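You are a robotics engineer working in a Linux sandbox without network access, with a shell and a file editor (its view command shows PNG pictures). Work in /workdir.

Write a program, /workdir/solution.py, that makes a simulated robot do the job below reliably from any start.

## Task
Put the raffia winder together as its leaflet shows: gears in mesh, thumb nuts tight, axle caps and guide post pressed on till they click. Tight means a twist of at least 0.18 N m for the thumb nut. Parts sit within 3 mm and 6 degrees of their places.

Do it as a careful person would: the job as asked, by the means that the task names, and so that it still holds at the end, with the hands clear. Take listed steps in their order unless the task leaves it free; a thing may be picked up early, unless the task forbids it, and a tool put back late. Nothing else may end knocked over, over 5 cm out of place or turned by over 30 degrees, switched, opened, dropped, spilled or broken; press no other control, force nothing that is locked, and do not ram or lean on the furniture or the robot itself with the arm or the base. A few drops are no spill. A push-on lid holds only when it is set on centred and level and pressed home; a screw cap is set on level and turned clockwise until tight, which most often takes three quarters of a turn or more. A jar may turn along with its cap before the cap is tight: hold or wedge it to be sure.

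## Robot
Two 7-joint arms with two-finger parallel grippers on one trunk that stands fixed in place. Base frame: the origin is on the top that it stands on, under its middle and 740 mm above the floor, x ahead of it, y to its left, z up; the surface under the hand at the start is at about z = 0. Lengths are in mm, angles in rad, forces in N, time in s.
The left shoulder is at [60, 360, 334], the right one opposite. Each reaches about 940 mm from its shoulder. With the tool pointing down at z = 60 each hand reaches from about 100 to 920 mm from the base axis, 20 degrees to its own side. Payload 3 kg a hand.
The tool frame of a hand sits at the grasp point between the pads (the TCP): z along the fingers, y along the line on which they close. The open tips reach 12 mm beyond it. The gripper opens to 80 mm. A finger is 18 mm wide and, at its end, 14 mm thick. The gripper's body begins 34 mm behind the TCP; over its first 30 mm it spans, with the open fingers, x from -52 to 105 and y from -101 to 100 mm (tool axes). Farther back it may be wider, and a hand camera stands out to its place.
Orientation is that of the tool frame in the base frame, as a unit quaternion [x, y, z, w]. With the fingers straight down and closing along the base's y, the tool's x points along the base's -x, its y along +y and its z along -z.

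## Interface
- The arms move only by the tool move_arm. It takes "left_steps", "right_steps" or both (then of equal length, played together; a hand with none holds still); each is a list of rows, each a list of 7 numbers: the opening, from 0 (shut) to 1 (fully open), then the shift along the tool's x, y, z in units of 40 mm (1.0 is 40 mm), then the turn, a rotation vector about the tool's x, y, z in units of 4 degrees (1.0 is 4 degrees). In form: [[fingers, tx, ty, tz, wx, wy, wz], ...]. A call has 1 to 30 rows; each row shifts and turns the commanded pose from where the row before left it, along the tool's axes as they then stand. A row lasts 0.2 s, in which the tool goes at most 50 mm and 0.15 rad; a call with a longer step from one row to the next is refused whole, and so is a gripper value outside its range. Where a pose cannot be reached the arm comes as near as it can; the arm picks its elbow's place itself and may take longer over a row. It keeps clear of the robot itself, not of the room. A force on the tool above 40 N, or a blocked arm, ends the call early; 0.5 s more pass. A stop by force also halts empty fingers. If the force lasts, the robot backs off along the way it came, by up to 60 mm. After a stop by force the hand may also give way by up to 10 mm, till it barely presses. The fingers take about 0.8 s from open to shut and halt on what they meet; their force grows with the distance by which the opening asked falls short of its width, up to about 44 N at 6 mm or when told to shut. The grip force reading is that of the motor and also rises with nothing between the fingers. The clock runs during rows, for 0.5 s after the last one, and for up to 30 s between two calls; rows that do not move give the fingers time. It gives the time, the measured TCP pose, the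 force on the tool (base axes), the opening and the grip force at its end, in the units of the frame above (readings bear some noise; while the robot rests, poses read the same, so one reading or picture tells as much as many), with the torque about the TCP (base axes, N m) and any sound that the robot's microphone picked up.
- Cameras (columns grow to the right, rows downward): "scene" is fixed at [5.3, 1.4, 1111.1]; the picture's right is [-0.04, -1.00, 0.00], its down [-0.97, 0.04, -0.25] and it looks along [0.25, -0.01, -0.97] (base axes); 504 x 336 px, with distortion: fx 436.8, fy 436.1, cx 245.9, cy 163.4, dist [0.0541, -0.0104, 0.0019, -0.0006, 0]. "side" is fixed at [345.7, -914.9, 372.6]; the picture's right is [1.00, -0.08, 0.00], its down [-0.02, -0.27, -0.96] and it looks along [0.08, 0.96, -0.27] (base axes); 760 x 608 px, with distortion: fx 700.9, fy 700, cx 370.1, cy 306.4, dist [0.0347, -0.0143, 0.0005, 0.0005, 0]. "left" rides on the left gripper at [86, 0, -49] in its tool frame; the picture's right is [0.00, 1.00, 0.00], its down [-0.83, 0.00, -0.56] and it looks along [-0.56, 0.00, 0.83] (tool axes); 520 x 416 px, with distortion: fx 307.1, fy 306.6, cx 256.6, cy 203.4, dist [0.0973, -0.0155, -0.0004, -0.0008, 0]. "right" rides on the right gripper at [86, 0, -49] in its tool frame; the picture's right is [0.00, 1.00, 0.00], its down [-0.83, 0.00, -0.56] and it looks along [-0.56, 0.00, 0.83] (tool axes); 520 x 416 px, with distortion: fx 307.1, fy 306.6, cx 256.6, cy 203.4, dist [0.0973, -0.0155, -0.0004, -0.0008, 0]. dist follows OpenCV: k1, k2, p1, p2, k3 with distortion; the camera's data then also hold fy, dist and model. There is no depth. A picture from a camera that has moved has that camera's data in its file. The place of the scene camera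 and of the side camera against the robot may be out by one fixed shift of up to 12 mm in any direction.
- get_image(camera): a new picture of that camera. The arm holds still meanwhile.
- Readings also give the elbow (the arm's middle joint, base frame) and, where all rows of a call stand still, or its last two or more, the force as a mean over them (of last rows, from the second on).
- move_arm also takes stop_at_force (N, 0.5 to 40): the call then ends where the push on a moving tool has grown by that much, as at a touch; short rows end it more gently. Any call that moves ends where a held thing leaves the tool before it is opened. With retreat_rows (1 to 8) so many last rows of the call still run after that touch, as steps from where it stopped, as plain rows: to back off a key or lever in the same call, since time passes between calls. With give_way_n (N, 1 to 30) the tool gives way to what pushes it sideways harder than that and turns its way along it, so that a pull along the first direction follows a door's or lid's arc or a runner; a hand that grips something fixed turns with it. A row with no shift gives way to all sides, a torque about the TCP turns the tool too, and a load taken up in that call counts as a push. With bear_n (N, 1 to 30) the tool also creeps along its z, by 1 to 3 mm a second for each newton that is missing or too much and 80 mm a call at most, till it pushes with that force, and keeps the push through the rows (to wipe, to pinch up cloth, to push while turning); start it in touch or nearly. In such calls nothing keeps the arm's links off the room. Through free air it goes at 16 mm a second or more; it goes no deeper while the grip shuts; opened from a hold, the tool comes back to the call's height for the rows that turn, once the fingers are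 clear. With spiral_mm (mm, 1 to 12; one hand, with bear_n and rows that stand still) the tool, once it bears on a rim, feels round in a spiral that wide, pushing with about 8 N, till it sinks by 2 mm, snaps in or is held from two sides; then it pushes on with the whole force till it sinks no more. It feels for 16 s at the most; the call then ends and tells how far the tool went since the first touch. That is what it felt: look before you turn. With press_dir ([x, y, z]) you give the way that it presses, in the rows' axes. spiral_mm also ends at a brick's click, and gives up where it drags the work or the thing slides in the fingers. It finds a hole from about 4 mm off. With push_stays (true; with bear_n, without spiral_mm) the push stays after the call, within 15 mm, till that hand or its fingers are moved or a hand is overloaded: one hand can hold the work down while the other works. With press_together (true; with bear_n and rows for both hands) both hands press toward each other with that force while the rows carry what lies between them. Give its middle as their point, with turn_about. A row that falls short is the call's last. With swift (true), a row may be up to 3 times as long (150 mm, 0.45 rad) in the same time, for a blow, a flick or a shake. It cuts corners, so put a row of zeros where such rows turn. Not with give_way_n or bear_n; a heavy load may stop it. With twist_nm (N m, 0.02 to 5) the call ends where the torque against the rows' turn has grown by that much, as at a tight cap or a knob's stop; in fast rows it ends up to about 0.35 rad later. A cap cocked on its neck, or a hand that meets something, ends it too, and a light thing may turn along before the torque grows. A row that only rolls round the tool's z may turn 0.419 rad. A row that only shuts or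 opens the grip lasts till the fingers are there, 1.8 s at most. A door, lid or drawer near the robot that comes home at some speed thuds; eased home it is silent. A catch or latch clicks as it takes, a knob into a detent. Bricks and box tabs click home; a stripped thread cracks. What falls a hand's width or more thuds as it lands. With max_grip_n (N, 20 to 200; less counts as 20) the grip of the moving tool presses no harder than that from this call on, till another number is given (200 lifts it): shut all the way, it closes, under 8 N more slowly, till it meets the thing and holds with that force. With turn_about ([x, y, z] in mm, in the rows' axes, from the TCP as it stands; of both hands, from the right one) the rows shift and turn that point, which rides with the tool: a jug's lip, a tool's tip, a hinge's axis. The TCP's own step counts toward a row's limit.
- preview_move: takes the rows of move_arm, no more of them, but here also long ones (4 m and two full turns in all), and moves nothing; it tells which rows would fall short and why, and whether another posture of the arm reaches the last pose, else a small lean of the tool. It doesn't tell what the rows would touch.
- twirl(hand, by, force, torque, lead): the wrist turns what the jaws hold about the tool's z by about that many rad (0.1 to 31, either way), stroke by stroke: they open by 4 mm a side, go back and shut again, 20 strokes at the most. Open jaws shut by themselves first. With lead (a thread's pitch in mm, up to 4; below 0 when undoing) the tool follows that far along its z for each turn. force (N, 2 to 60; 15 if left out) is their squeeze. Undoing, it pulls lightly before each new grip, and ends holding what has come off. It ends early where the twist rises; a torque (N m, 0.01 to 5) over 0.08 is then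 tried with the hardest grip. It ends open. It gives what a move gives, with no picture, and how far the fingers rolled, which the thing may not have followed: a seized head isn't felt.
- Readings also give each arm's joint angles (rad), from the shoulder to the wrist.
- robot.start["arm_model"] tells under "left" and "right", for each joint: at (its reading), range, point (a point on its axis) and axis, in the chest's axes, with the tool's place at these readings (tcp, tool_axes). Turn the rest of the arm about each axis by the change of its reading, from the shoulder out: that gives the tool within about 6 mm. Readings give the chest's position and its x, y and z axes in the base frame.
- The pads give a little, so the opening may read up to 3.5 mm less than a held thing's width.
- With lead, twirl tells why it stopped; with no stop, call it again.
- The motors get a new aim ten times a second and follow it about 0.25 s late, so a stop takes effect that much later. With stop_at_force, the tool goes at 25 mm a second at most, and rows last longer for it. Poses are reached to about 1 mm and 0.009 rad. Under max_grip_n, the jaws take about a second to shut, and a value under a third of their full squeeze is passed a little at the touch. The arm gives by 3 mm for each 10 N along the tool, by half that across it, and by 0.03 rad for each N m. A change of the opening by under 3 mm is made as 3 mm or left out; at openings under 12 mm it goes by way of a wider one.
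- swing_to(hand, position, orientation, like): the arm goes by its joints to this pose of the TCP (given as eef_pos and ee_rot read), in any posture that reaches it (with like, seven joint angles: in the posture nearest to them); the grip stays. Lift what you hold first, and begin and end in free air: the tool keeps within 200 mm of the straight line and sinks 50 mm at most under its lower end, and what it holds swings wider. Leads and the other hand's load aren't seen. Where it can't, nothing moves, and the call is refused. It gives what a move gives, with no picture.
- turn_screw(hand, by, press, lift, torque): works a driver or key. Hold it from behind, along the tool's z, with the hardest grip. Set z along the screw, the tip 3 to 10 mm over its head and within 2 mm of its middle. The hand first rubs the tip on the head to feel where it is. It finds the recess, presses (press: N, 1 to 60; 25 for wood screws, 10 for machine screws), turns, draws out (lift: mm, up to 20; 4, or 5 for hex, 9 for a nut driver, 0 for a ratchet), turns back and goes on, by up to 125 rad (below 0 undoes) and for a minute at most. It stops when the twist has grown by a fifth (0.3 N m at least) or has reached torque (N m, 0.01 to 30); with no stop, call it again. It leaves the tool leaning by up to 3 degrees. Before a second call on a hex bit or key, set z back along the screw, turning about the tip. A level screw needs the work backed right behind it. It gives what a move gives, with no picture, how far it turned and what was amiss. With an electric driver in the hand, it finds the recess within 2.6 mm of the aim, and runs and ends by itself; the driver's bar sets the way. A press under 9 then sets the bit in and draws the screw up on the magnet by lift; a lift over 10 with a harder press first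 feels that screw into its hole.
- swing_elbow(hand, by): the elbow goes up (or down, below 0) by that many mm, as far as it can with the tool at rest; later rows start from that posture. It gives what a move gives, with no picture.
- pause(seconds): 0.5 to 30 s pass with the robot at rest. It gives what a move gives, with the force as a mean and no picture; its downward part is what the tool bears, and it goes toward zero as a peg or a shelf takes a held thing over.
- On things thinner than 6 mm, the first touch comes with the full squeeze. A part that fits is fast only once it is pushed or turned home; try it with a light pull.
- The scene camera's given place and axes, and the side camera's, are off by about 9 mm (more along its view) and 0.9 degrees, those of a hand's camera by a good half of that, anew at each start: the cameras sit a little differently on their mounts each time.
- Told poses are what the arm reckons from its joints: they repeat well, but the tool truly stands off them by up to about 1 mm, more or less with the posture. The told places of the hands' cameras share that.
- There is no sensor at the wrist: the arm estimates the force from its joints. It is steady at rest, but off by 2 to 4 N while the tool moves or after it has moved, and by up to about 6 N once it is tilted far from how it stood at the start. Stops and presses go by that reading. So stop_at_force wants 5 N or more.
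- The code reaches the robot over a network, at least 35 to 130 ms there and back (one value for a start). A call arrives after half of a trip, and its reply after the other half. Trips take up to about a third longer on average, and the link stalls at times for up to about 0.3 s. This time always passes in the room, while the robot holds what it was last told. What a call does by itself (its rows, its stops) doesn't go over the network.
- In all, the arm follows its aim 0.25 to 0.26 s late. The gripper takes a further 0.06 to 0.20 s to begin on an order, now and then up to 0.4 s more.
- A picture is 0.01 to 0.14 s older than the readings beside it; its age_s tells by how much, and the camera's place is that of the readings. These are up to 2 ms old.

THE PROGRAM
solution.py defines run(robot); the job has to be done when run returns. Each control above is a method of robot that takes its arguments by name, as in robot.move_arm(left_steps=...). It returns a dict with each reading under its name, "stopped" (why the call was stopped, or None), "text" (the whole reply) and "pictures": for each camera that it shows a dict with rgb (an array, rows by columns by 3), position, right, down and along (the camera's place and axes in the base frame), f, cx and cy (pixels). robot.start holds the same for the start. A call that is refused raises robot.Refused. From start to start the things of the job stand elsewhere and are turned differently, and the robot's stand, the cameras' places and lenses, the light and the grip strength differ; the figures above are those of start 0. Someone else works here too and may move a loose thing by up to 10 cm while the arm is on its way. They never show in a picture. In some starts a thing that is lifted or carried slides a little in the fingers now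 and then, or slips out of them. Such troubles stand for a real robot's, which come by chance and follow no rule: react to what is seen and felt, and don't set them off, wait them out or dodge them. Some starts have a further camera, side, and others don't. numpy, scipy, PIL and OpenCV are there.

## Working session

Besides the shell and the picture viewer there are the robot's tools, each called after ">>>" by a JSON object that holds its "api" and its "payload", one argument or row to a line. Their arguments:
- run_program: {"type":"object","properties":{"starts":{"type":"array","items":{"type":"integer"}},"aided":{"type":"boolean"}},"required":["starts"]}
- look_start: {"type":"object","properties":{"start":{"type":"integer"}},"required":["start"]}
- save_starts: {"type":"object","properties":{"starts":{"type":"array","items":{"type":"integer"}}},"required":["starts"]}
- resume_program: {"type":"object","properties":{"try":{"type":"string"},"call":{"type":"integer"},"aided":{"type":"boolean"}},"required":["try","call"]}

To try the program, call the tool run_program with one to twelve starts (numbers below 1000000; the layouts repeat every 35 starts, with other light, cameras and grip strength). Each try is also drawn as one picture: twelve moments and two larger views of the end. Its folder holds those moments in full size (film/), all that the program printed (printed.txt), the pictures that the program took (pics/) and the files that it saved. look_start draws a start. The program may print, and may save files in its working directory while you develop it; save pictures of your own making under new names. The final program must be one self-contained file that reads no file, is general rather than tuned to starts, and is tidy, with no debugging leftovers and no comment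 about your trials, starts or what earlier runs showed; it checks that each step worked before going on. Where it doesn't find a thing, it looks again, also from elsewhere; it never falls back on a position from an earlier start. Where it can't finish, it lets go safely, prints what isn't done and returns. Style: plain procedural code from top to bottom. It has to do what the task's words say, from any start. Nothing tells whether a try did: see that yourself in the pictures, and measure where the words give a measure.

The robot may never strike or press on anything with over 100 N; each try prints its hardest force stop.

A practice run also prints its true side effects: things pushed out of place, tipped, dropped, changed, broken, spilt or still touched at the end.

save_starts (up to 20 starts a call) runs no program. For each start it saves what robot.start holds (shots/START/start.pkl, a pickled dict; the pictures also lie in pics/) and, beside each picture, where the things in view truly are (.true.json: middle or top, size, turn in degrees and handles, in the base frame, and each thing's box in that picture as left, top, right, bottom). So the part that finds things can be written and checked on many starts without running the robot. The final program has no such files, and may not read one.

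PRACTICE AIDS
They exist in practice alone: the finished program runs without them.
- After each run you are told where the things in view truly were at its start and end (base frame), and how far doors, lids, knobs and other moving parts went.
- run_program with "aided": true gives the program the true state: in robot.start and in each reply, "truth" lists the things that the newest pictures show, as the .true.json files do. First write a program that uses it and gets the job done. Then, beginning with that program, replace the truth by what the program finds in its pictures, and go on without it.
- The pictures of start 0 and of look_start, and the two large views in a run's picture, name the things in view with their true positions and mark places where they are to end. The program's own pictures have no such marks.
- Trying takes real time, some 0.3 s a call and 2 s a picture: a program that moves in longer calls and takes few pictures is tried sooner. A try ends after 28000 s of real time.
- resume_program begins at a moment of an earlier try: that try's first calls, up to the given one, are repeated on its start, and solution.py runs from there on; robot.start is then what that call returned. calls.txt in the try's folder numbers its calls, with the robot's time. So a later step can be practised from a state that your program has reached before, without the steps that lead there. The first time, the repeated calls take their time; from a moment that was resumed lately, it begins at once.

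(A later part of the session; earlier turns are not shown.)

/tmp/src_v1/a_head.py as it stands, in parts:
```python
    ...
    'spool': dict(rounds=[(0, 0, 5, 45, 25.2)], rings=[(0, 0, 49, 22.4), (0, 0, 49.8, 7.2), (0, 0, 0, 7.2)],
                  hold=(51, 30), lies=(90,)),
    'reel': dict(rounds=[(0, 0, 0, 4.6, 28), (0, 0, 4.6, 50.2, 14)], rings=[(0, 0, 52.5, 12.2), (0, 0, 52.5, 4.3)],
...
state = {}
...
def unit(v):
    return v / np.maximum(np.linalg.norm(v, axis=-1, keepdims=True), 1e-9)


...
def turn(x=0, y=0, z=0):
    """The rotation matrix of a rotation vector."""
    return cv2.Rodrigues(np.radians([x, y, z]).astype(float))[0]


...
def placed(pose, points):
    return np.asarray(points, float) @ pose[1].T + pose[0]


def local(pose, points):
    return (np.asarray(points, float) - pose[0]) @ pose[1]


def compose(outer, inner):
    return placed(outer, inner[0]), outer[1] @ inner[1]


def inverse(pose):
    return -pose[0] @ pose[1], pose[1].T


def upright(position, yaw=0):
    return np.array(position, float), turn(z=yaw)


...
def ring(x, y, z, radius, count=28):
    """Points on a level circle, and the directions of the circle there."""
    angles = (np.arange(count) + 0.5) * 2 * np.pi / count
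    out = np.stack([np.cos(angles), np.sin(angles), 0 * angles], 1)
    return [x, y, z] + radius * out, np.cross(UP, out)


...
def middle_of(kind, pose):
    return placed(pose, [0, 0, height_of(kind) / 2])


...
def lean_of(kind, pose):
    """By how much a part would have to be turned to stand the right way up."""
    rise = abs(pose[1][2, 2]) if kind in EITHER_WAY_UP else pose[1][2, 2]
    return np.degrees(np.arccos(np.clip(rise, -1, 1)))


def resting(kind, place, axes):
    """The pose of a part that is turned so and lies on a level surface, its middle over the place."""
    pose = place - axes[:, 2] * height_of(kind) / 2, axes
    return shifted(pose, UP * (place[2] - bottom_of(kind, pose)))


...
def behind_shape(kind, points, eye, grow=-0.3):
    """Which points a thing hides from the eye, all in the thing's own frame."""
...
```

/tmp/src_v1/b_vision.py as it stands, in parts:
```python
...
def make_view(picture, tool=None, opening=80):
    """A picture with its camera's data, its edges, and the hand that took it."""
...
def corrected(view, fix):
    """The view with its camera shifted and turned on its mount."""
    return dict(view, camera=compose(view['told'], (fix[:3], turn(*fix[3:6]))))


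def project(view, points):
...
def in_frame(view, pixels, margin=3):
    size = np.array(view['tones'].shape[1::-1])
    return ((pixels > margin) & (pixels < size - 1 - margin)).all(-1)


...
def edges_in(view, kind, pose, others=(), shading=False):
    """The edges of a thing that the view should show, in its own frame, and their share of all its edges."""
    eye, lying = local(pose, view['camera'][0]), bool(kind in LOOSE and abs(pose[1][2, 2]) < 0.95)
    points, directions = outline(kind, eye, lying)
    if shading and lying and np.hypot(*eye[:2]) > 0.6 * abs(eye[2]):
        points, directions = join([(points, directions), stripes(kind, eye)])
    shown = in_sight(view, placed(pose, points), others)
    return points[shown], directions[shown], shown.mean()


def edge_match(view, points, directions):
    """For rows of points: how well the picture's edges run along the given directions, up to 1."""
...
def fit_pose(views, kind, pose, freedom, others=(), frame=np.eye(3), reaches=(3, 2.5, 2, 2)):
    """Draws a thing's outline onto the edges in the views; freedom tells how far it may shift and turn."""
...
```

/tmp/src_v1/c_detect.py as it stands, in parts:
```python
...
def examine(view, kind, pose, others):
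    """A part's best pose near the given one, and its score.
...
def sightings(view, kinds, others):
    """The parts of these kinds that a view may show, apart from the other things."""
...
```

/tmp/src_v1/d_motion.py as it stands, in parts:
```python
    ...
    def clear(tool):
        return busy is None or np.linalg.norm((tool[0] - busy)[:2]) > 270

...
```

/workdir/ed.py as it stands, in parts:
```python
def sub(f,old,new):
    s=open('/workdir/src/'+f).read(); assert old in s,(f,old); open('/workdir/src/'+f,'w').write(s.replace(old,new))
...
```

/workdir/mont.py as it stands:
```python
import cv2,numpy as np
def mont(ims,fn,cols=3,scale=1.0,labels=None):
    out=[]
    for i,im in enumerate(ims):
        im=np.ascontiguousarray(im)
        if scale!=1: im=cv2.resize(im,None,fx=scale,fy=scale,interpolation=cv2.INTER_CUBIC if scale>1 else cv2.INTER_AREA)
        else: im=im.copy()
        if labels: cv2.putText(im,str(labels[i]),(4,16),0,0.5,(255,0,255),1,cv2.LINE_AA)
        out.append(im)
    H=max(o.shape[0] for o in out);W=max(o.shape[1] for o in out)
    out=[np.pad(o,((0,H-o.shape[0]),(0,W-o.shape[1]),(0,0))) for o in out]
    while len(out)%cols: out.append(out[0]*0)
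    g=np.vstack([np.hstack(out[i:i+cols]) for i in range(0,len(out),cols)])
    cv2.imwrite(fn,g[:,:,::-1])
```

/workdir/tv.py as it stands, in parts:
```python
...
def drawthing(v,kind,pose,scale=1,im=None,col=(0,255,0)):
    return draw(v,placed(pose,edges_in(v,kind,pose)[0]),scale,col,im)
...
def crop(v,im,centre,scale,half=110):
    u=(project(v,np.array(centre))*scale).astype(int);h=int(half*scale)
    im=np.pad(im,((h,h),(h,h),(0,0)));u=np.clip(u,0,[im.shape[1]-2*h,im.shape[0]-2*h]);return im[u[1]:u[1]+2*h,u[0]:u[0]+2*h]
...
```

```bash
cd /workdir; cut -c1-210 runs/040_start137/dev.txt | sed -n '/===== 5/,$p' | head -120
```

```text
[139] ===== 5 large gear t 253.4
[148] pick large gear [ 344.  -408.7    0.1] r289 y-5 t12 ro0 score 0.82 True w 18.9 err [ 0.   0.3 -0.1] tilt 0 yawerr 0.3
[151] grip 0.55 moved [ 0.4 -0.1 -0.2] [-0.1  0.1  0.6] err [ 0.1  0.5 -0. ] tilt 0 yawerr -0.4
[151] over r398 y39 t12 ro-0 seat [ 384.6 -129.4   28.1] shift [-0.3  0.3  0.1]
[154] lowered True 28.4 off [-0.1  0.1]
[157] on pin [-0.3  0.5  0.1] yaw 98.3 match 0.67 err [-0.6  1.   0. ] tilt 0 yawerr 0.3
[157] on pin [-0.1 -0.1  5.7] yaw 94.1 match 0.24 err [-0.5  0.5  5.7] tilt 0 yawerr -3.9
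[157] confirm True seat yaw 98.1
[157] ===== 6 pillar t 287.6
[163] pick pillar [299.6   0.6   0.1] r433 y64 t12 ro0 score 0.65 True w 16.3 err [-1.4  0.6  0.1] tilt 0
[165]   move_ r [385.1  18.3 106.8] F [-2.  -1.1 -0.3] Mz 0.11 w 0.0 | row 12 (right hand): the held thing left the tool; the commanded pose is now the mea | 
[168] on pin [ 0.2 -0.4  1.7] yaw 0.2 match 0.15 err [ 99.5 -53.1  25.7] tilt 90
[168] on pin [ 0.1 -0.2 13.9] yaw 0.2 match 0.27 err [ 99.5 -52.9  37.8] tilt 90
[168] stuck False
[168] caught False
[168] search ['pillar'] []
[174] found [([436.0, 265.0, -0.0], 0, 0.79, 'err [-0.3 -0.  -0.2] tilt 0'), ([277.0, 81.0, 9.0], 90, 0.57, 'err [3.  2.7 0.9] tilt 90')]
[180] pick pillar [437.2 264.2  -0.2] l388 y-46 t0 ro0 score 0.86 True w 16.3 err [ 1.2 -0.8 -0.2] tilt 0
[183] grip 0.79 moved [ 0.6 -0.  -0.7] [-0. -0.  0.] err [1.1 0.1 0.4] tilt 0
[183] over l474 y-14 t-0 ro-0 seat [385.6  16.8  18.1] shift [ 1.2 -0.5  0.1]
[186]   move_ l [386.3  16.4  76.9] F [-2.   0.8  0.4] Mz 0.05 w 16.3 | row 4 (left hand): the force on the tool changed by as much as was asked; the comman | 
[187]   move_ l [385.7  16.3  42.9] F [-1.2  1.3 -0.1] Mz -0.05 w 16.3 | row 2 (left hand): it sank and bears again, or is held from two sides; the commanded | the left tool went since the first touch: [-0.5, 0
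[187] lowered True 18.5 off [ 0.  -0.4]
[190] on pin [ 0.7 -0.  -0.1] yaw 0.1 match 0.8 err [ 1.3 -0.2 -0.1] tilt 0
[190] on pin [0.4 0.  5.8] yaw 0.1 match 0.33 err [ 1.  -0.1  5.8] tilt 0
[190] confirm True seat yaw 0.1
[190] ===== 7 pillar t 362.1
[194] ELBOW right [-0.9 -0.7  2.2  2.3  0.2  0.6  1.8] [-47.0, -131.0, 541.1]
[196]   swing r [274.7  81.3  73.9] F [-1.4 -0.5  0.3] Mz -0.1 w 30.1 |  | right hand out of reach, approached as far as the arm can: row 1
[200] pick pillar [272.5  78.2   8.6] r489 y-99 t-28 ro0 score 0.75 True LEAN 90 w 16.2 err [-1.4 -0.3  0.6] tilt 90
[203]   swing r [203.4 -92.4  49.6] F [-2.3  3.5 -2.5] Mz 0.08 w 16.2 |  | right hand out of reach, approached as far as the arm can: row 1
[206] set down True [203.1 -92.7  88.3] r303 y14 t55 ro1
[206] search ['pillar'] []
[210] found [([200.0, -98.0, 0.0], 0, 0.8, '')]
[216] pick pillar [200.4 -97.9   0.1] r298 y-2 t12 ro0 score 0.82 True w 17.0 
[219] grip 0.71 moved [ 1.1 -0.1 -0.1] [-0. -0.  0.] err [-0.5  0.9  0.4] tilt 180
[219] over r366 y33 t12 ro-0 seat [ 384.8 -192.3   18.1] shift [-0.3  0.4  0.1]
[222] lowered True 18.7 off [-0.   0.2]
[224] ELBOW right [-0.7  0.2  1.2  2.7 -0.6  0.6 -0.1] [188.0, -375.0, 633.9]
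[225] on pin [0.  0.2 0.3] yaw 0.3 match 0.84 err [-0.1  1.   0.3] tilt 180
[225] on pin [-0.1 -0.   5.3] yaw 0.3 match 0.5 err [-0.2  0.7  5.4] tilt 180
[225] confirm True seat yaw 0.3
[225] ===== 8 guard t 462.8
[228]   swing r [481.6  65.4  81.3] F [-1.2 -1.6  0.5] Mz -0.09 w 79.8 |  | right hand out of reach, approached as far as the arm can: row 1
[233] pick guard [486.7 -34.6  12.1] r602 y45 t0 ro-8 score 1 False w 56.0 err [-13.3   0.4  -0.4] tilt 0 yawerr 0.2
[242] shove True guard
[242] search ['guard'] []
[254] find guard 3 [80.3 -3.7 12.7] [-17.1 118.7  -4.8] 0.85 15 err [-0.1 -0.1  0.7] tilt 15 yawerr 0.5
[254] found [([466.0, -38.0, 10.0], 15, 1.0, 'err [-0.1 -0.1  0.7] tilt 15 yawerr 0.5')]
[259] shove True guard
[259] search ['guard'] []
[269] find guard 3 [90.7 -1.3 14.6] [ 22.7 117.8  -0.4] 0.81 0 err [-0.7  0.3 -0.4] tilt 0 yawerr 0.1
[269] found [([475.0, -36.0, 12.0], 0, 1.0, 'err [-0.7  0.3 -0.4] tilt 0 yawerr 0.1')]
[275] pick guard [476.6 -36.3  12.2] l563 y-59 t-0 ro0 score 1 False w 55.8 err [ 0.6 -0.3 -0.3] tilt 0 yawerr -0.0
[282] pick guard [475.3 -35.3  12.6] r599 y34 t-0 ro-4 score 1 False w 80.0 err [-0.7  0.7  0.1] tilt 0 yawerr 0.1
[289] pick guard [476.9 -35.7  12.5] l562 y-59 t-0 ro0 score 1 False w 55.8 err [0.9 0.3 0. ] tilt 0 yawerr -0.1
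[296] pick guard [475.5 -35.3  12.5] r599 y34 t-0 ro-4 score 1 False w 80.0 err [-0.5  0.7 -0. ] tilt 0 yawerr 0.1
[303] pick guard [476.7 -36.4  12.4] l562 y-59 t-0 ro-0 score 1 False w 55.8 err [ 0.7 -0.4 -0.1] tilt 0 yawerr -0.0
[310] pick guard [475.4 -35.4  12.6] r599 y34 t-0 ro-4 score 1 False w 80.0 err [-0.6  0.6  0.1] tilt 0 yawerr 0.1
[317] pick guard [476.6 -36.4  12.1] l562 y-59 t-0 ro0 score 1 False w 55.8 err [ 0.6 -0.4 -0.4] tilt 0 yawerr -0.1
[324] pick guard [475.3 -35.7  12.4] r599 y34 t-0 ro-4 score 1 False w 80.0 err [-0.7  0.3 -0.1] tilt 0 yawerr 0.1
[331] pick guard [476.8 -36.1  12.2] l563 y-59 t-0 ro-0 score 1 False w 55.8 err [ 0.8 -0.1 -0.3] tilt 0 yawerr -0.1
[338] pick guard [475.4 -35.5  12.5] r599 y34 t-0 ro-4 score 1 False w 80.0 err [-0.6  0.5  0. ] tilt 0 yawerr 0.1
[345] pick guard [476.7 -36.   12.1] l562 y-59 t-0 ro0 score 1 False w 55.8 err [ 0.7  0.  -0.4] tilt 0 yawerr -0.1
[352] pick guard [475.3 -35.5  12.4] r599 y34 t-0 ro-4 score 1 False w 80.0 err [-0.7  0.5 -0.1] tilt 0 yawerr 0.1
[359] pick guard [476.6 -36.3  12.2] l562 y-59 t-0 ro0 score 1 False w 55.8 err [ 0.6 -0.3 -0.3] tilt 0 yawerr -0.1
[366] pick guard [475.5 -35.6  12.4] r599 y34 t-0 ro-4 score 1 False w 80.0 err [-0.5  0.4 -0.1] tilt 0 yawerr 0.1
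[373] pick guard [476.8 -36.4  12.1] l563 y-59 t-0 ro0 score 1 False w 55.8 err [ 0.7 -0.4 -0.4] tilt 0 yawerr -0.0
[380] pick guard [475.5 -35.7  12.5] r599 y34 t-0 ro-4 score 1 False w 80.0 err [-0.5  0.3  0. ] tilt 0 yawerr 0.1
[387] pick guard [476.8 -36.1  12.3] l563 y-59 t-0 ro0 score 1 False w 55.8 err [ 0.8 -0.1 -0.2] tilt 0 yawerr -0.0
[394] pick guard [475.3 -35.4  12.8] r599 y34 t-0 ro-4 score 1 False w 80.0 err [-0.7  0.6  0.3] tilt 0 yawerr 0.1
[401] pick guard [476.9 -35.9  12.5] l562 y-59 t-0 ro-0 score 1 False w 55.8 err [ 0.9  0.1 -0. ] tilt 0 yawerr -0.0
[408] pick guard [475.4 -35.6  12.5] r599 y34 t-0 ro-4 score 1 False w 80.0 err [-0.6  0.4  0. ] tilt 0 yawerr 0.1
[415] pick guard [476.7 -36.1  12.2] l563 y-59 t-0 ro-0 score 1 False w 55.8 err [ 0.7 -0.1 -0.3] tilt 0 yawerr -0.1
[422] pick guard [475.2 -35.4  12.6] r599 y34 t-0 ro-4 score 1 False w 80.0 err [-0.8  0.6  0.1] tilt 0 yawerr 0.1
[429] pick guard [476.7 -35.7  12.5] l562 y-59 t-0 ro0 score 1 False w 55.8 err [0.7 0.3 0. ] tilt 0 yawerr -0.1
[436] pick guard [475.4 -35.6  12.6] r599 y34 t-0 ro-4 score 1 False w 80.0 err [-0.6  0.4  0.1] tilt 0 yawerr 0.1
[443] pick guard [476.9 -36.1  12.2] l563 y-59 t-0 ro0 score 1 False w 55.8 err [ 0.9 -0.1 -0.3] tilt 0 yawerr -0.0
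[449] pick guard [476.9 -36.1  12.2] r599 y34 t-0 ro-4 score 1 False w 80.0 err [ 0.9 -0.1 -0.3] tilt 0 yawerr -0.0
[452]   swing r [ 454.3 -177.8   84. ] F [-0.3 -0.7  0.3] Mz -0.24 w 0.0 |  | right hand out of reach, approached as far as the arm can: row 1
[455] shove True guard
[458] end t 1498.8 cpu 700
```

```bash
cd /workdir; cut -c1-230 runs/040_start126/dev.txt | sed -n '/===== 9/,/===== 12/p' | head -70; grep -n "40\.\|4[0-9] N" runs/040_start126/dev.txt | cut -c1-200 | head; cat runs/039_start126/calls.txt | tail -90 | awk '{printf "%s:%s:%s ", $1,$2,substr($4,1,4)}'
```

```text
[264] ===== 9 nut t 529.0
[267] PREVIEW left hand would fall short: row 20, 21, 22, 23 (row 20: the arm would meet the other arm; short by 58.0 mm and 0.0 rad; another posture of the arm reaches the l
[268] PREVIEW left hand would fall short: row 20, 21, 22, 23 (row 20: the arm would meet the other arm; short by 58.0 mm and 0.0 rad; another posture of the arm reaches the l
[275] pick nut [ 291.5 -306.3   -0.2] l705 y-19 t0 ro0 score 0.76 True w 24.8 err [-0.5 -1.3 -0.4] tilt 0
[278]   swing l [ 335.7 -243.9   91.5] F [-0.3  0.1  0.1] Mz -0.17 w 24.8 |  | left hand out of reach, approached as far as the arm can: row 1
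[279] grip 0.55 moved [ 0.8  0.  -0.2] [-0.  -0.1  0. ] err [ 0.1 -1.4 -0.1] tilt 0
[279] over l664 y-10 t-0 ro-0 seat [ 335.  -244.2   58.1] shift [ 0.5 -1.1  0.1]
[282] lowered True 57.8 off [0.2 0.8]
[294]   move_ l [ 335.2 -243.9   68.1] F [ 2.7 -2.7  1.3] Mz -0.19 w 24.8 | row 5 (left hand): the torque grew by the amount asked; the commanded pose is now th | 
[303]   move_ l [ 335.1 -244.1   67.8] F [ 0.5 -0.2  1.3] Mz -0.25 w 24.8 | row 5 (left hand): the torque grew by the amount asked; the commanded pose is now th | 
[307]   move_ l [ 335.2 -244.3   68.5] F [0.  0.2 1. ] Mz -0.18 w 24.8 | row 5 (left hand): the torque grew by the amount asked; the commanded pose is now th | 
[311] on pin [-0.6 -0.5 -0.6] yaw 14.9 match 0.56 err [-0.6 -1.8 -0.6] tilt 0
[311] on pin [-0.2 -0.2 10.5] yaw 14.9 match 0.16 err [-0.2 -1.4 10.4] tilt 0
[311] confirm True seat yaw 14.9
[311] ===== 10 nut t 736.9
[320] pick nut [ 250.5 -412.2   -0.2] r199 y0 t25 ro0 score 0.83 True w 24.8 err [ 0.5 -0.2 -0.4] tilt 0
[323] grip 0.43 moved [ 0.4 -0.   0.1] [-0. -0.  0.] err [ 0.2 -0.1 -0.8] tilt 0
[324]   move_ r [ 361.9 -420.7   16.5] F [-0.2 -0.3  1.3] Mz 0.02 w 24.7 | row 8 (right hand): the force on the tool changed by as much as was asked; the comma | 
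[326] set down True [ 361.3 -420.9   61.9] r307 y-4 t25 ro0
[332] pick nut [ 359.5 -420.1    0.1] r310 y-4 t0 ro0 score 1 True w 24.8 err [-0.5 -0.1 -0.1] tilt 0
[335] grip 0.76 moved [-0.4  0.  -0. ] [ 0.  -0.1  0. ] err [ 0.3  0.2 -0.5] tilt 0
[335] over r431 y25 t-0 ro-0 seat [335.  -33.4  57.9] shift [ 0.1 -0.3 -0.1]
[339] lowered True 58.0 off [-0.   0.3]
[351]   move_ r [334.6 -33.6  66.2] F [0.  2.1 1.5] Mz -0.03 w 24.8 | row 8 (right hand): the torque grew by the amount asked; the commanded pose is now t | 
[355]   move_ r [335.  -32.8  68.5] F [-0.8  1.   0.6] Mz -0.12 w 24.8 | row 7 (right hand): the torque grew by the amount asked; the commanded pose is now t | 
[359] on pin [-0.1  0.1 -0.6] yaw 89.9 match 0.55 err [-0.  -0.3 -0.8] tilt 0
[359] on pin [-0.1 -0.1  9. ] yaw 89.9 match 0.14 err [-0.1 -0.4  8.7] tilt 0
[359] confirm True seat yaw 89.9
[359] ===== 11 wheel t 926.6
[365] pick wheel [ 474.8 -376.1   -0.1] r416 y77 t0 ro0 score 0.84 True w 71.2 err [-0.2 -0.1 -1.1] tilt 0 yawerr 0.4
[367] ELBOW right [-0.2 -0.2  0.9  2.9  0.4  0.4  0.9] [66.9, -293.1, 654.0]
[368] grip 0.76 moved [-0.3 -0.  -0.4] [ 0.  0. -0.] err [-0.3 -0.  -0.9] tilt 0 yawerr -0.2
[368] over r327 y-72 t0 ro-0 seat [ 334.7 -180.    53.7] shift [ 0.2  0.1 -0. ]
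[371]   move_ r [ 334.9 -179.2   67.7] F [-0.9  1.3  2.6] Mz 0.21 w 71.2 | row 12 (right hand): the force on the tool changed by as much as was asked; the comm | 
[371] lowered True 53.8 off [0.3 0.6]
[373] ELBOW right [-0.3 -0.3  1.   2.9  0.6  0.4  0.9] [41.1, -282.9, 651.1]
[374] on pin [0.  0.7 0.2] yaw -85.4 match 0.78 err [-0.2 -0.3 -1.2] tilt 0 yawerr 0.6
[374] on pin [0.3 0.4 9.1] yaw -85.4 match 0.27 err [ 0.  -0.6  7.8] tilt 0 yawerr 0.6
[374] confirm True seat yaw -85.7
[374] ===== 12 reel t 952.7
25:[103]   move_ r [ 364.7 -440.3   16.8] F [ 0.7 -0.5  1. ] Mz -0.05 w 17.8 | row 9 (right hand): the force on the tool changed by as much as was asked; the comma | 
26:[105] set down True [ 364.4 -440.6   61.8] r315 y-0 t35 ro0
139:[377]   swing r [288.4 163.3 116.7] F [-0.7  1.9  0.3] Mz -0.04 w 40.0 |  | right hand out of reach, approached as far as the arm can: row 1
182:[469]   move_ l [ 332.9 -178.3   82.9] F [0.8 0.9 3.9] Mz -0.35 w 17.0 | row 10 (left hand): the force on the tool passed its limit at 40 N (the readings are | 
183:[475]   move_ l [ 336.  -181.7  101.6] F [ 0.2 -0.7  2. ] Mz -0.12 w 0.0 | row 11 (left hand): the force on the tool passed its limit at 45 N (the readings are | heard: snap
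324:753.0:move 325:753.1:get_ 326:757.7:move 327:758.9:move 328:760.3:move 329:760.7:prev 330:766.5:move 331:766.6:get_ 332:767.5:move 333:768.8:move 334:770.0:move 335:771.6:move 336:772.6:move 337:774.5:move 338:797.8:move 339:812.0:move 340:823.5:move 341:834.4:move 342:849.5:move 343:865.3:move 344:883.9:move 345:898.2:move 346:902.3:move 347:903.9:move 348:904.9:move 349:906.3:move 350:909.7:move 351:913.9:move 352:914.9:move 353:915.8:move 354:930.5:move 355:933.9:move 356:935.5:move 357:936.5:move 358:937.9:move 359:941.3:move 360:944.8:move 361:946.3:move 362:947.0:move 363:961.2:move 364:964.9:move 365:967.3:move 366:968.3:move 367:969.6:move 368:972.9:move 369:976.7:move 370:977.7:move 371:978.5:move 372:1001.2:move 373:1004.6:move 374:1006.4:move 375:1007.4:move 376:1008.5:move 377:1011.8:move 378:1015.5:move 379:1016.5:move 380:1017.3:move 381:1032.4:move 382:1035.8:move 383:1037.5:move 384:1038.5:move 385:1039.7:move 386:1042.9:move 387:1047.0:move 388:1048.5:move 389:1049.3:move 390:1063.3:move 391:1072.8:move 392:1076.4:move 393:1079.0:move 394:1080.0:move 395:1081.2:move 396:1084.4:move 397:1088.6:move 398:1089.6:move 399:1090.4:move 400:1104.0:move 401:1113.6:move 402:1117.0:move 403:1120.8:move 404:1121.8:move 405:1122.6:move 406:1125.8:move 407:1129.2:move 408:1130.2:move 409:1131.0:move 410:1132.4:move 411:1132.5:get_ 412:1132.7:prev 413:1138.5:move 
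```

```bash
cd /workdir; sed -n 150,200p runs/039_start137/calls.txt | awk '{printf "%s:%s:%s ", $1,$2,substr($4,1,4)}'; cat > /tmp/m.py <<'EOF'
import sys,cv2,numpy as np
from mont import mont
run=sys.argv[1]
ims=[]
import glob
for n in sys.argv[3:]:
    f=glob.glob(f'runs/{run}/pics/{int(n):03d}_*.png')[0]
    im=cv2.imread(f)[...,::-1].copy(); cv2.putText(im,f.split('/')[-1],(5,15),0,0.5,(255,255,0),1); ims.append(im)
mont(ims,'v/a.png',int(sys.argv[2]))
EOF
PYTHONPATH=. python /tmp/m.py 039_start137 3 159 166 173 180 215 218
```

```text
150:273.7:prev 151:277.8:move 152:277.9:get_ 153:278.8:move 154:279.9:move 155:280.9:move 156:285.1:move 157:286.2:move 158:288.1:move 159:289.5:move 160:291.0:move 161:292.5:move 162:293.9:move 163:295.7:move 164:297.0:move 165:299.0:move 166:300.3:move 167:302.4:move 168:303.6:move 169:305.9:move 170:307.2:move 171:309.8:move 172:310.8:move 173:316.2:move 174:317.3:move 175:324.1:move 176:325.3:move 177:325.9:move 178:345.3:move 179:346.2:move 180:347.6:move 181:347.6:prev 182:350.0:move 183:351.3:move 184:351.4:get_ 185:352.3:prev 186:355.5:move 187:355.5:get_ 188:356.3:prev 189:361.5:move 190:361.5:get_ 191:362.6:prev 192:366.1:move 193:366.1:get_ 194:367.5:prev 195:370.2:move 196:370.3:get_ 197:371.9:prev 198:375.0:move 199:375.1:get_ 200:376.3:prev Traceback (most recent call last):
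  File "/tmp/m.py", line 1, in <module>
    import sys,cv2,numpy as np
ModuleNotFoundError: No module named 'cv2'
```

View /workdir/v/a.png

```text
read_image /workdir/v/a.png failed: ret.returncode=1, ret.stderr=b'convert: the picture is 3600x4800 pixels; each side may be at most 4096\n'
```

```bash
cd /workdir; export OMP_NUM_THREADS=1 OPENBLAS_NUM_THREADS=1 PYTHONPATH=.:$PYTHONPATH; python /tmp/m.py 039_start137 3 159 166 173 180 215 218; cat mont.py
```

```text
import cv2,numpy as np
def mont(ims,fn,cols=3,scale=1.0,labels=None):
    out=[]
    for i,im in enumerate(ims):
        im=np.ascontiguousarray(im)
        if scale!=1: im=cv2.resize(im,None,fx=scale,fy=scale,interpolation=cv2.INTER_CUBIC if scale>1 else cv2.INTER_AREA)
        else: im=im.copy()
        if labels: cv2.putText(im,str(labels[i]),(4,16),0,0.5,(255,0,255),1,cv2.LINE_AA)
        out.append(im)
    H=max(o.shape[0] for o in out);W=max(o.shape[1] for o in out)
    out=[np.pad(o,((0,H-o.shape[0]),(0,W-o.shape[1]),(0,0))) for o in out]
    while len(out)%cols: out.append(out[0]*0)
    g=np.vstack([np.hstack(out[i:i+cols]) for i in range(0,len(out),cols)])
    cv2.imwrite(fn,g[:,:,::-1])
```

View /workdir/v/a.png

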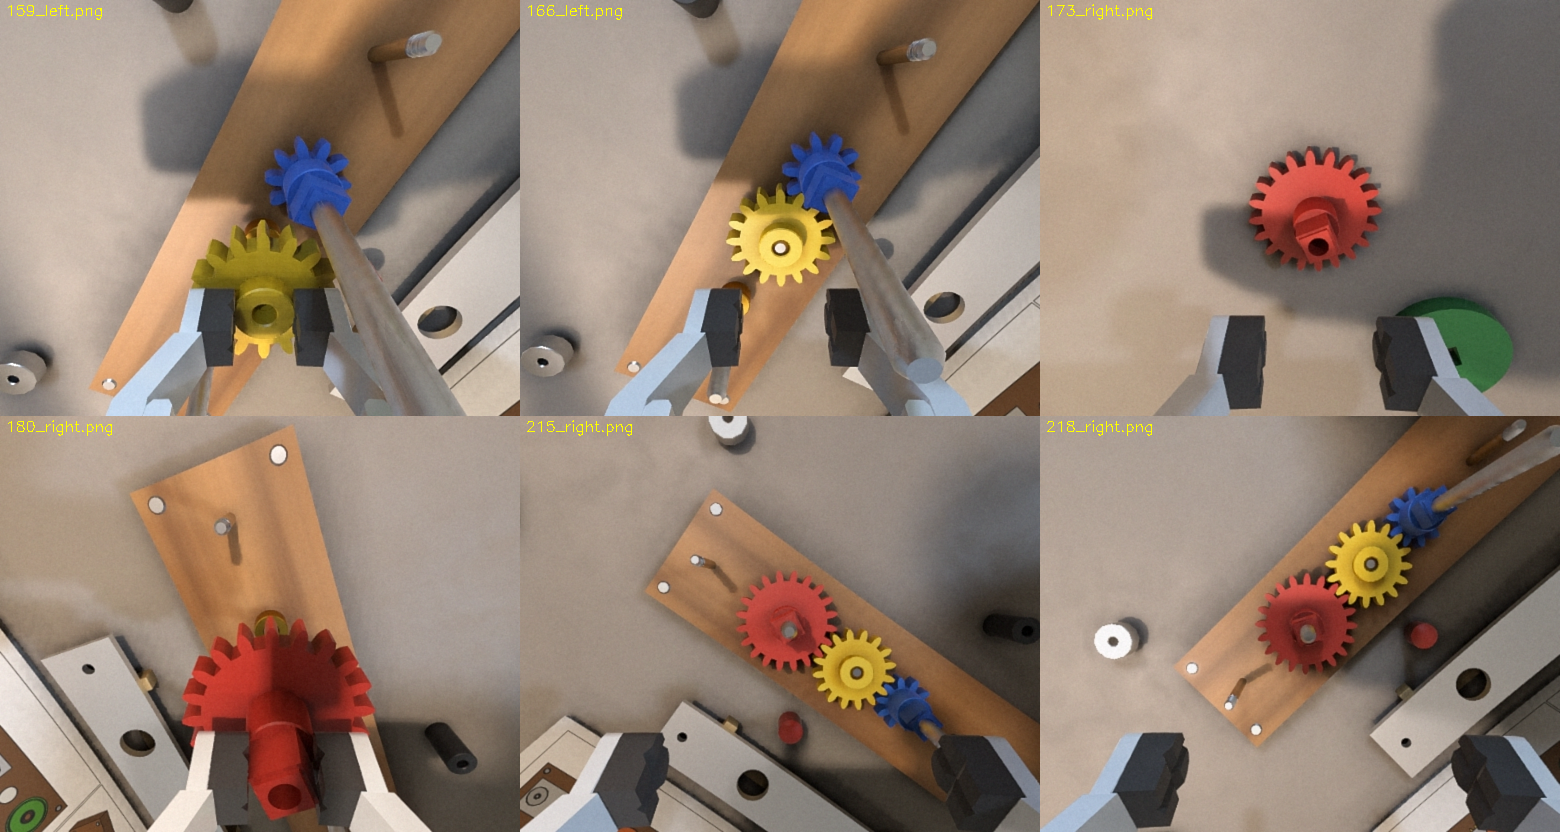

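```bash
cd /workdir; export OMP_NUM_THREADS=1 OPENBLAS_NUM_THREADS=1 PYTHONPATH=.:$PYTHONPATH; ls runs/039_start132/pics | grep png | tail -48 | tr '\n' ' '; cat > /tmp/s.py <<'EOF'
from tv import *
import glob
P=np.array([579,372,25.])
L=[]
for f in sorted(glob.glob('runs/039_start132/pics/*_[lr]*.json'))[-46:]:
    j=json.load(open(f));im=cv2.imread(f[:-4]+'png')[...,::-1].copy();j['rgb']=im
    v=make_view(j);u=project(v,P)
    if in_frame(v,u): L.append((f[-14:],im,u,np.linalg.norm(v['camera'][0]-P)))
print([(l[0],int(l[3])) for l in L])
mont([l[1] for l in L[-6:]],'v/a.png',3,labels=[l[0] for l in L[-6:]])
EOF
python /tmp/s.py
```

```text
449_right.png 459_right.png 464_left.png 474_left.png 477_left.png 480_left.png 483_left.png 486_left.png 489_left.png 492_left.png 495_left.png 498_left.png 501_left.png 505_left.png 508_left.png 514_right.png 518_right.png 521_right.png 524_right.png 527_right.png 533_left.png 536_left.png 539_left.png 543_left.png 546_left.png 549_left.png 552_left.png 555_left.png 558_left.png 563_right.png 566_right.png 569_right.png 572_right.png 576_right.png 581_left.png 584_left.png 587_left.png 590_left.png 593_left.png 596_left.png 599_left.png 602_left.png 605_left.png 612_right.png 615_right.png 618_right.png 621_right.png 624_right.png [('/483_left.json', 384), ('/486_left.json', 385), ('/489_left.json', 288), ('/492_left.json', 199), ('/495_left.json', 195), ('/539_left.json', 224), ('/543_left.json', 200), ('/546_left.json', 194), ('/587_left.json', 243), ('/590_left.json', 198), ('/593_left.json', 195)]
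```

View /workdir/v/a.png

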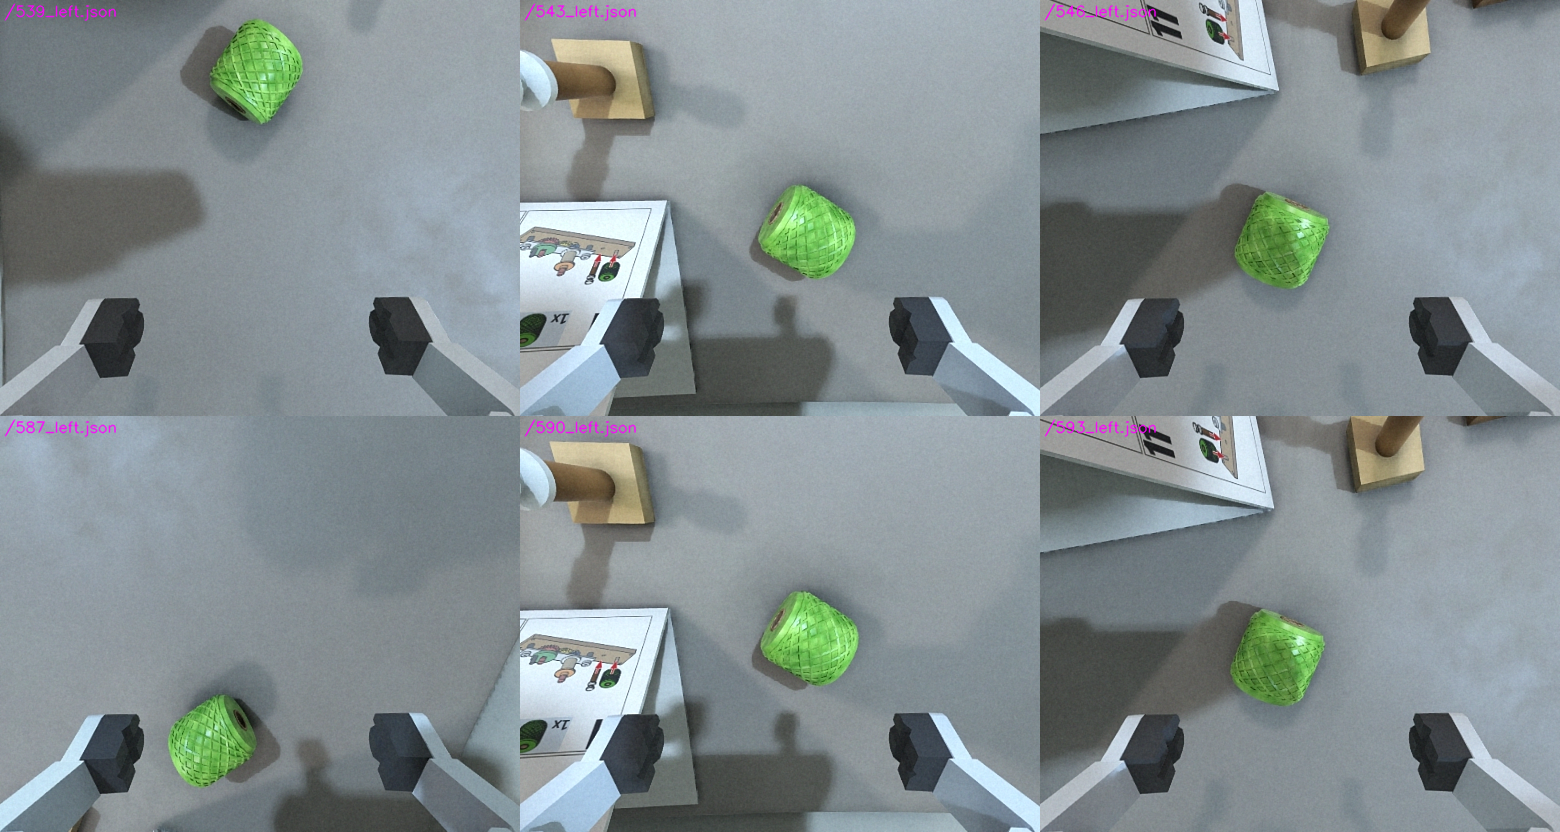

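```bash
cd /workdir; export OMP_NUM_THREADS=1 OPENBLAS_NUM_THREADS=1 PYTHONPATH=.:$PYTHONPATH; sed -n 305,336p src/a_head.py; cat > /tmp/s.py <<'EOF'
from tv import *
import glob
def fview(run,n,st):
    """a view of a final-version try, with the state of a logged try of the same start"""
    f=glob.glob(f'runs/{run}/pics/{n:03d}_*.json')[0];h=f.split('_')[-1][:-5]
    j=json.load(open(f));j['rgb']=cv2.imread(f[:-4]+'png')[...,::-1].copy()
    state.clear();state.update(pickle.load(open(st,'rb')))
    v=make_view(j);v['tool']=compose(v['told'],inverse(state['mount'][h]));v=corrected(v,state['fix'][h]);v['rgb']=j['rgb'];v['hand']=h;return v
def spoolviews(): return [fview('039_start132',n,'runs/040_start132/state_17.pkl') for n in (483,486,489,492,495,539,543,546,587)]
if __name__=='__main__':
  ims=[]
  for v in spoolviews():
    state['fallen']={'spool'}
    pose,sc=examine(v,'spool',upright([579,372,0]),state['fixed'])
    S=sightings(v,['spool'],state['fixed'])
    print(middle_of('spool',pose),round(lean_of('spool',pose)),np.round(pose[1][:,2],2),round(sc,2),[(s['pose'][0].round(),round(s['score'],2)) for s in S])
    ims.append(crop(v,drawthing(v,'spool',pose,3),[579,372,25],3,70))
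  mont(ims,'v/a.png',3)
EOF
cp /tmp/s.py fv.py; python fv.py
```

```text
def outline(kind, eye, lying=False):
    """Points and directions of the edges that a thing shows to the eye, in its own frame."""
    if kind == 'leaflet':
        rows = [line(s * LEAFLET_SLOPE + [0, -200, 3], s * LEAFLET_SLOPE + [0, 200, 3], 30) for s in (0, 98, 186, 303)]
        columns = [line([0, y, 3], 270 * LEAFLET_SLOPE + [0, y, 3], 20) for y in (-207.5, -40, 119, 207.5)]
        return join(rows + columns)
    shape = SHAPES[kind]
    pieces = [ring(*mark, 16) for mark in shape.get('rings', []) + shape.get('sideways', []) * lying]
    for x, y, bottom, top, radius in shape.get('rounds', []):
        if kind != 'base':
            pieces += [ring(x, y, bottom, radius), ring(x, y, top, radius)]
        toward = eye[:2] - [x, y]
        spread = np.arccos(min(radius / max(np.linalg.norm(toward), 1e-9), 1))
        for angle in np.arctan2(toward[1], toward[0]) + np.array([-spread, spread]):
            foot = [x + radius * np.cos(angle), y + radius * np.sin(angle)]
            pieces.append(line([*foot, bottom], [*foot, top], int(min(1 + (top - bottom) / 3, 10))))
    for bottom, top, half_x, half_y in shape.get('blocks', []):
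        pieces += rectangle(top, half_x, half_y)
    if 'socket' in shape:
        pieces += rectangle(*shape['socket'], shape['socket'][1])
    if 'teeth' in shape:
        for z, facing in ((9.4, eye[2] > 9.4), (0, eye[2] < 0)):
            points, directions = tooth_outline(shape['teeth'], z)
            shown = facing | ((np.cross(directions, UP) * unit((eye - points) * [1, 1, 0])).sum(1) > 0.6)
            pieces.append((points[shown], directions[shown]))
    points, directions = join(pieces)
    end_on = np.abs((directions * unit(eye - points))[:, :2].sum(1)) > 0.85
    shown = ~behind_shape(kind, points, eye) & ~end_on
    return points[shown], directions[shown]

[575.3  366.22  25.2 ] 90 [0.26 0.97 0.  ] 0.16 []
[567.33 360.71  25.2 ] 90 [0. 1. 0.] 0.0 []
[576.74 370.42  25.28] 90 [0.64 0.77 0.  ] 0.43 [(array([562., 350.,  25.]), np.float64(0.42)), (array([561., 352.,  25.]), np.float64(0.42))]
[578.78 371.96  25.12] 90 [ 0.53  0.85 -0.  ] 0.43 []
[580.3  372.22  25.19] 90 [-0.64 -0.77  0.  ] 0.38 []
[575.52 370.16  25.19] 90 [0.65 0.76 0.  ] 0.44 [(array([559., 351.,  25.]), np.float64(0.43)), (array([561., 351.,  25.]), np.float64(0.42)), (array([594., 352.,  25.]), np.float64(0.42))]
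[578.99 371.88  25.27] 90 [-0.54 -0.84  0.  ] 0.46 [(array([566., 350.,  25.]), np.float64(0.43)), (array([566., 351.,  25.]), np.float64(0.43))]
[579.15 371.85  25.22] 90 [ 0.51  0.86 -0.  ] 0.38 []
[579.16 371.67  25.15] 90 [ 0.52  0.86 -0.  ] 0.43 [(array([566., 350.,  25.]), np.float64(0.43)), (array([566., 351.,  25.]), np.float64(0.43))]
```

View /workdir/v/a.png

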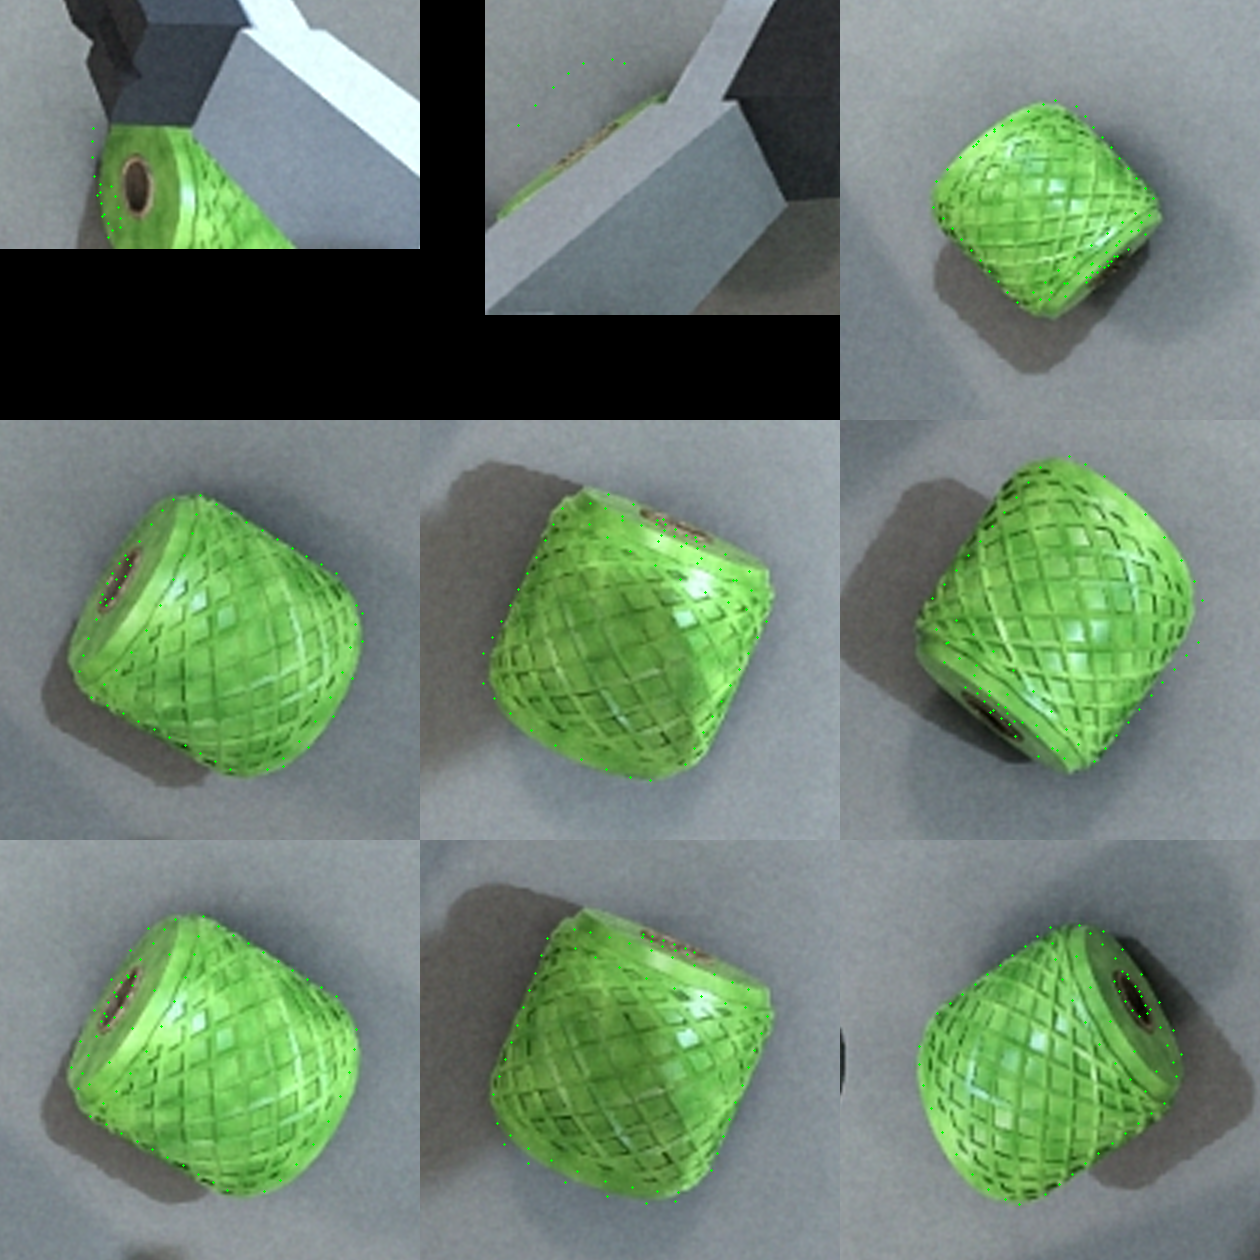

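```bash
cd /workdir; export OMP_NUM_THREADS=1 OPENBLAS_NUM_THREADS=1 PYTHONPATH=.:$PYTHONPATH; sed -n 296,305p src/a_head.py; cat > /tmp/e1.py <<'EOF'
from ed import *
sub('a_head.py', '''                  hold=(51, 30), lies=(90,)),''', '''                  sideways=[(0, 0, 0.8, 22.4)], hold=(51, 30), lies=(90,)),''')
sub('b_vision.py', "if shading and lying and np.hypot", "if shading and lying and kind != 'spool' and np.hypot")
EOF
python /tmp/e1.py; python fv.py
```

```text
    return hidden


def stripes(kind, eye):
    """Points on the round sides that face the eye. The shading there runs along the axis."""
    _, _, bottom, top, radius = solids(kind)[0]
    angles = np.arctan2(eye[1], eye[0]) + np.linspace(-0.9, 0.9, 9)
    feet = radius * np.stack([np.cos(angles), np.sin(angles), 0 * angles], 1)
    return join([line(foot + (bottom + 1.5) * UP, foot + (top - 1.5) * UP, 3) for foot in feet])

[576.48 372.19  25.21] 90 [0.76 0.64 0.  ] 0.08 []
[566.99 361.03  25.2 ] 90 [ 0.  1. -0.] 0.0 []
[576.79 370.32  25.28] 90 [-0.62 -0.78  0.  ] 0.49 [(array([562., 350.,  25.]), np.float64(0.48)), (array([565., 354.,  25.]), np.float64(0.45)), (array([564., 349.,  25.]), np.float64(0.51))]
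[579.15 372.02  25.02] 90 [ 0.63  0.78 -0.  ] 0.47 [(array([563., 352.,  25.]), np.float64(0.47)), (array([563., 352.,  25.]), np.float64(0.48)), (array([564., 353.,  25.]), np.float64(0.48))]
[580.35 372.2   25.23] 90 [-0.64 -0.77  0.  ] 0.43 [(array([562., 389.,  25.]), np.float64(0.44)), (array([564., 352.,  25.]), np.float64(0.44))]
[575.52 370.16  25.2 ] 90 [0.65 0.76 0.  ] 0.49 [(array([559., 351.,  25.]), np.float64(0.49)), (array([561., 351.,  25.]), np.float64(0.48)), (array([593., 388.,  25.]), np.float64(0.49))]
[579.   371.8   25.15] 90 [-0.54 -0.84  0.  ] 0.53 [(array([592., 393.,  25.]), np.float64(0.52)), (array([565., 351.,  25.]), np.float64(0.52)), (array([565., 351.,  25.]), np.float64(0.52))]
[577.76 371.68  25.05] 90 [0.53 0.85 0.  ] 0.46 [(array([565., 350.,  25.]), np.float64(0.47)), (array([601., 357.,  25.]), np.float64(0.44))]
[579.15 371.72  25.1 ] 90 [-0.52 -0.86  0.  ] 0.51 [(array([566., 351.,  25.]), np.float64(0.52)), (array([593., 393.,  25.]), np.float64(0.51))]
```

```bash
cd /workdir; export OMP_NUM_THREADS=1 OPENBLAS_NUM_THREADS=1 PYTHONPATH=.:$PYTHONPATH; cat > /tmp/s.py <<'EOF'
from fv import *
V=spoolviews()[2:]
pose=resting('spool',np.array([579,372,0.]),turn(z=55)@turn(y=90))
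pose,m=fit_pose(V,'spool',pose,np.array([2,2,0.3,0,0,3]));print(middle_of('spool',pose),pose[1][:,2],m)
def ringmatch(z,r):
    out=[]
    for v in V:
        eye=local(pose,v['camera'][0])
        for zz in (z,49.8-z):
            p,d=ring(0,0,zz,r,40);s=~behind_shape('spool',p,eye)&(np.abs((d*unit(eye-p))[:,:2].sum(1))<0.85)
            if s.sum()>3: out.append((edge_match(v,placed(pose,p[s]),d[s]@pose[1].T),s.sum()))
    out=np.array(out);return (out[:,0]@out[:,1]/out[:,1].sum()) if len(out) else 0
rs=[6,7,8,9,20,21,22,23,24,25,25.5,26]
print('   ',rs)
for z in (-1,0,0.5,1,2,3,4,5,6,7,8): print(z,np.round([ringmatch(z,r) for r in rs],2))
for r in (24,24.5,25,25.5,26):
  o=[]
  for z in (3,6,10,15,20,25):
    m=[]
    for v in V:
        eye=local(pose,v['camera'][0]);sp=np.arccos(r/np.hypot(*eye[:2]))
        for a in np.arctan2(eye[1],eye[0])+np.array([-sp,sp]):
            p=np.array([[r*np.cos(a),r*np.sin(a),zz] for zz in (z,z+1,49.8-z,48.8-z)])
            m.append(edge_match(v,placed(pose,p),np.tile(pose[1][:,2],(4,1))))
    o.append(np.mean(m))
  print('side',r,np.round(o,2))
EOF
python /tmp/s.py
```

```text
[578.97 371.9   24.7 ] [ 0.57  0.82 -0.  ] 0.5328235085171394
    [6, 7, 8, 9, 20, 21, 22, 23, 24, 25, 25.5, 26]Traceback (most recent call last):
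  File "/tmp/s.py", line 15, in <module>
    for z in (-1,0,0.5,1,2,3,4,5,6,7,8): print(z,np.round([ringmatch(z,r) for r in rs],2))
                                                           ~~~~~~~~~^^^^^
  File "/tmp/s.py", line 11, in ringmatch
    if s.sum()>3: out.append((edge_match(v,placed(pose,p[s]),d[s]@pose[1].T),s.sum()))
                              ~~~~~~~~~~^^^^^^^^^^^^^^^^^^^^^^^^^^^^^^^^^^^^
  File "<string>", line 422, in edge_match
  File "<string>", line 379, in sample
cv2.error: OpenCV(4.12.0) /io/opencv/modules/imgproc/src/imgwarp.cpp:1821: error: (-215:Assertion failed) ((map1.type() == CV_32FC2 || map1.type() == CV_16SC2) && map2.empty()) || (map1.type() == CV_32FC1 && map2.type() == CV_32FC1) in function 'remap'
```

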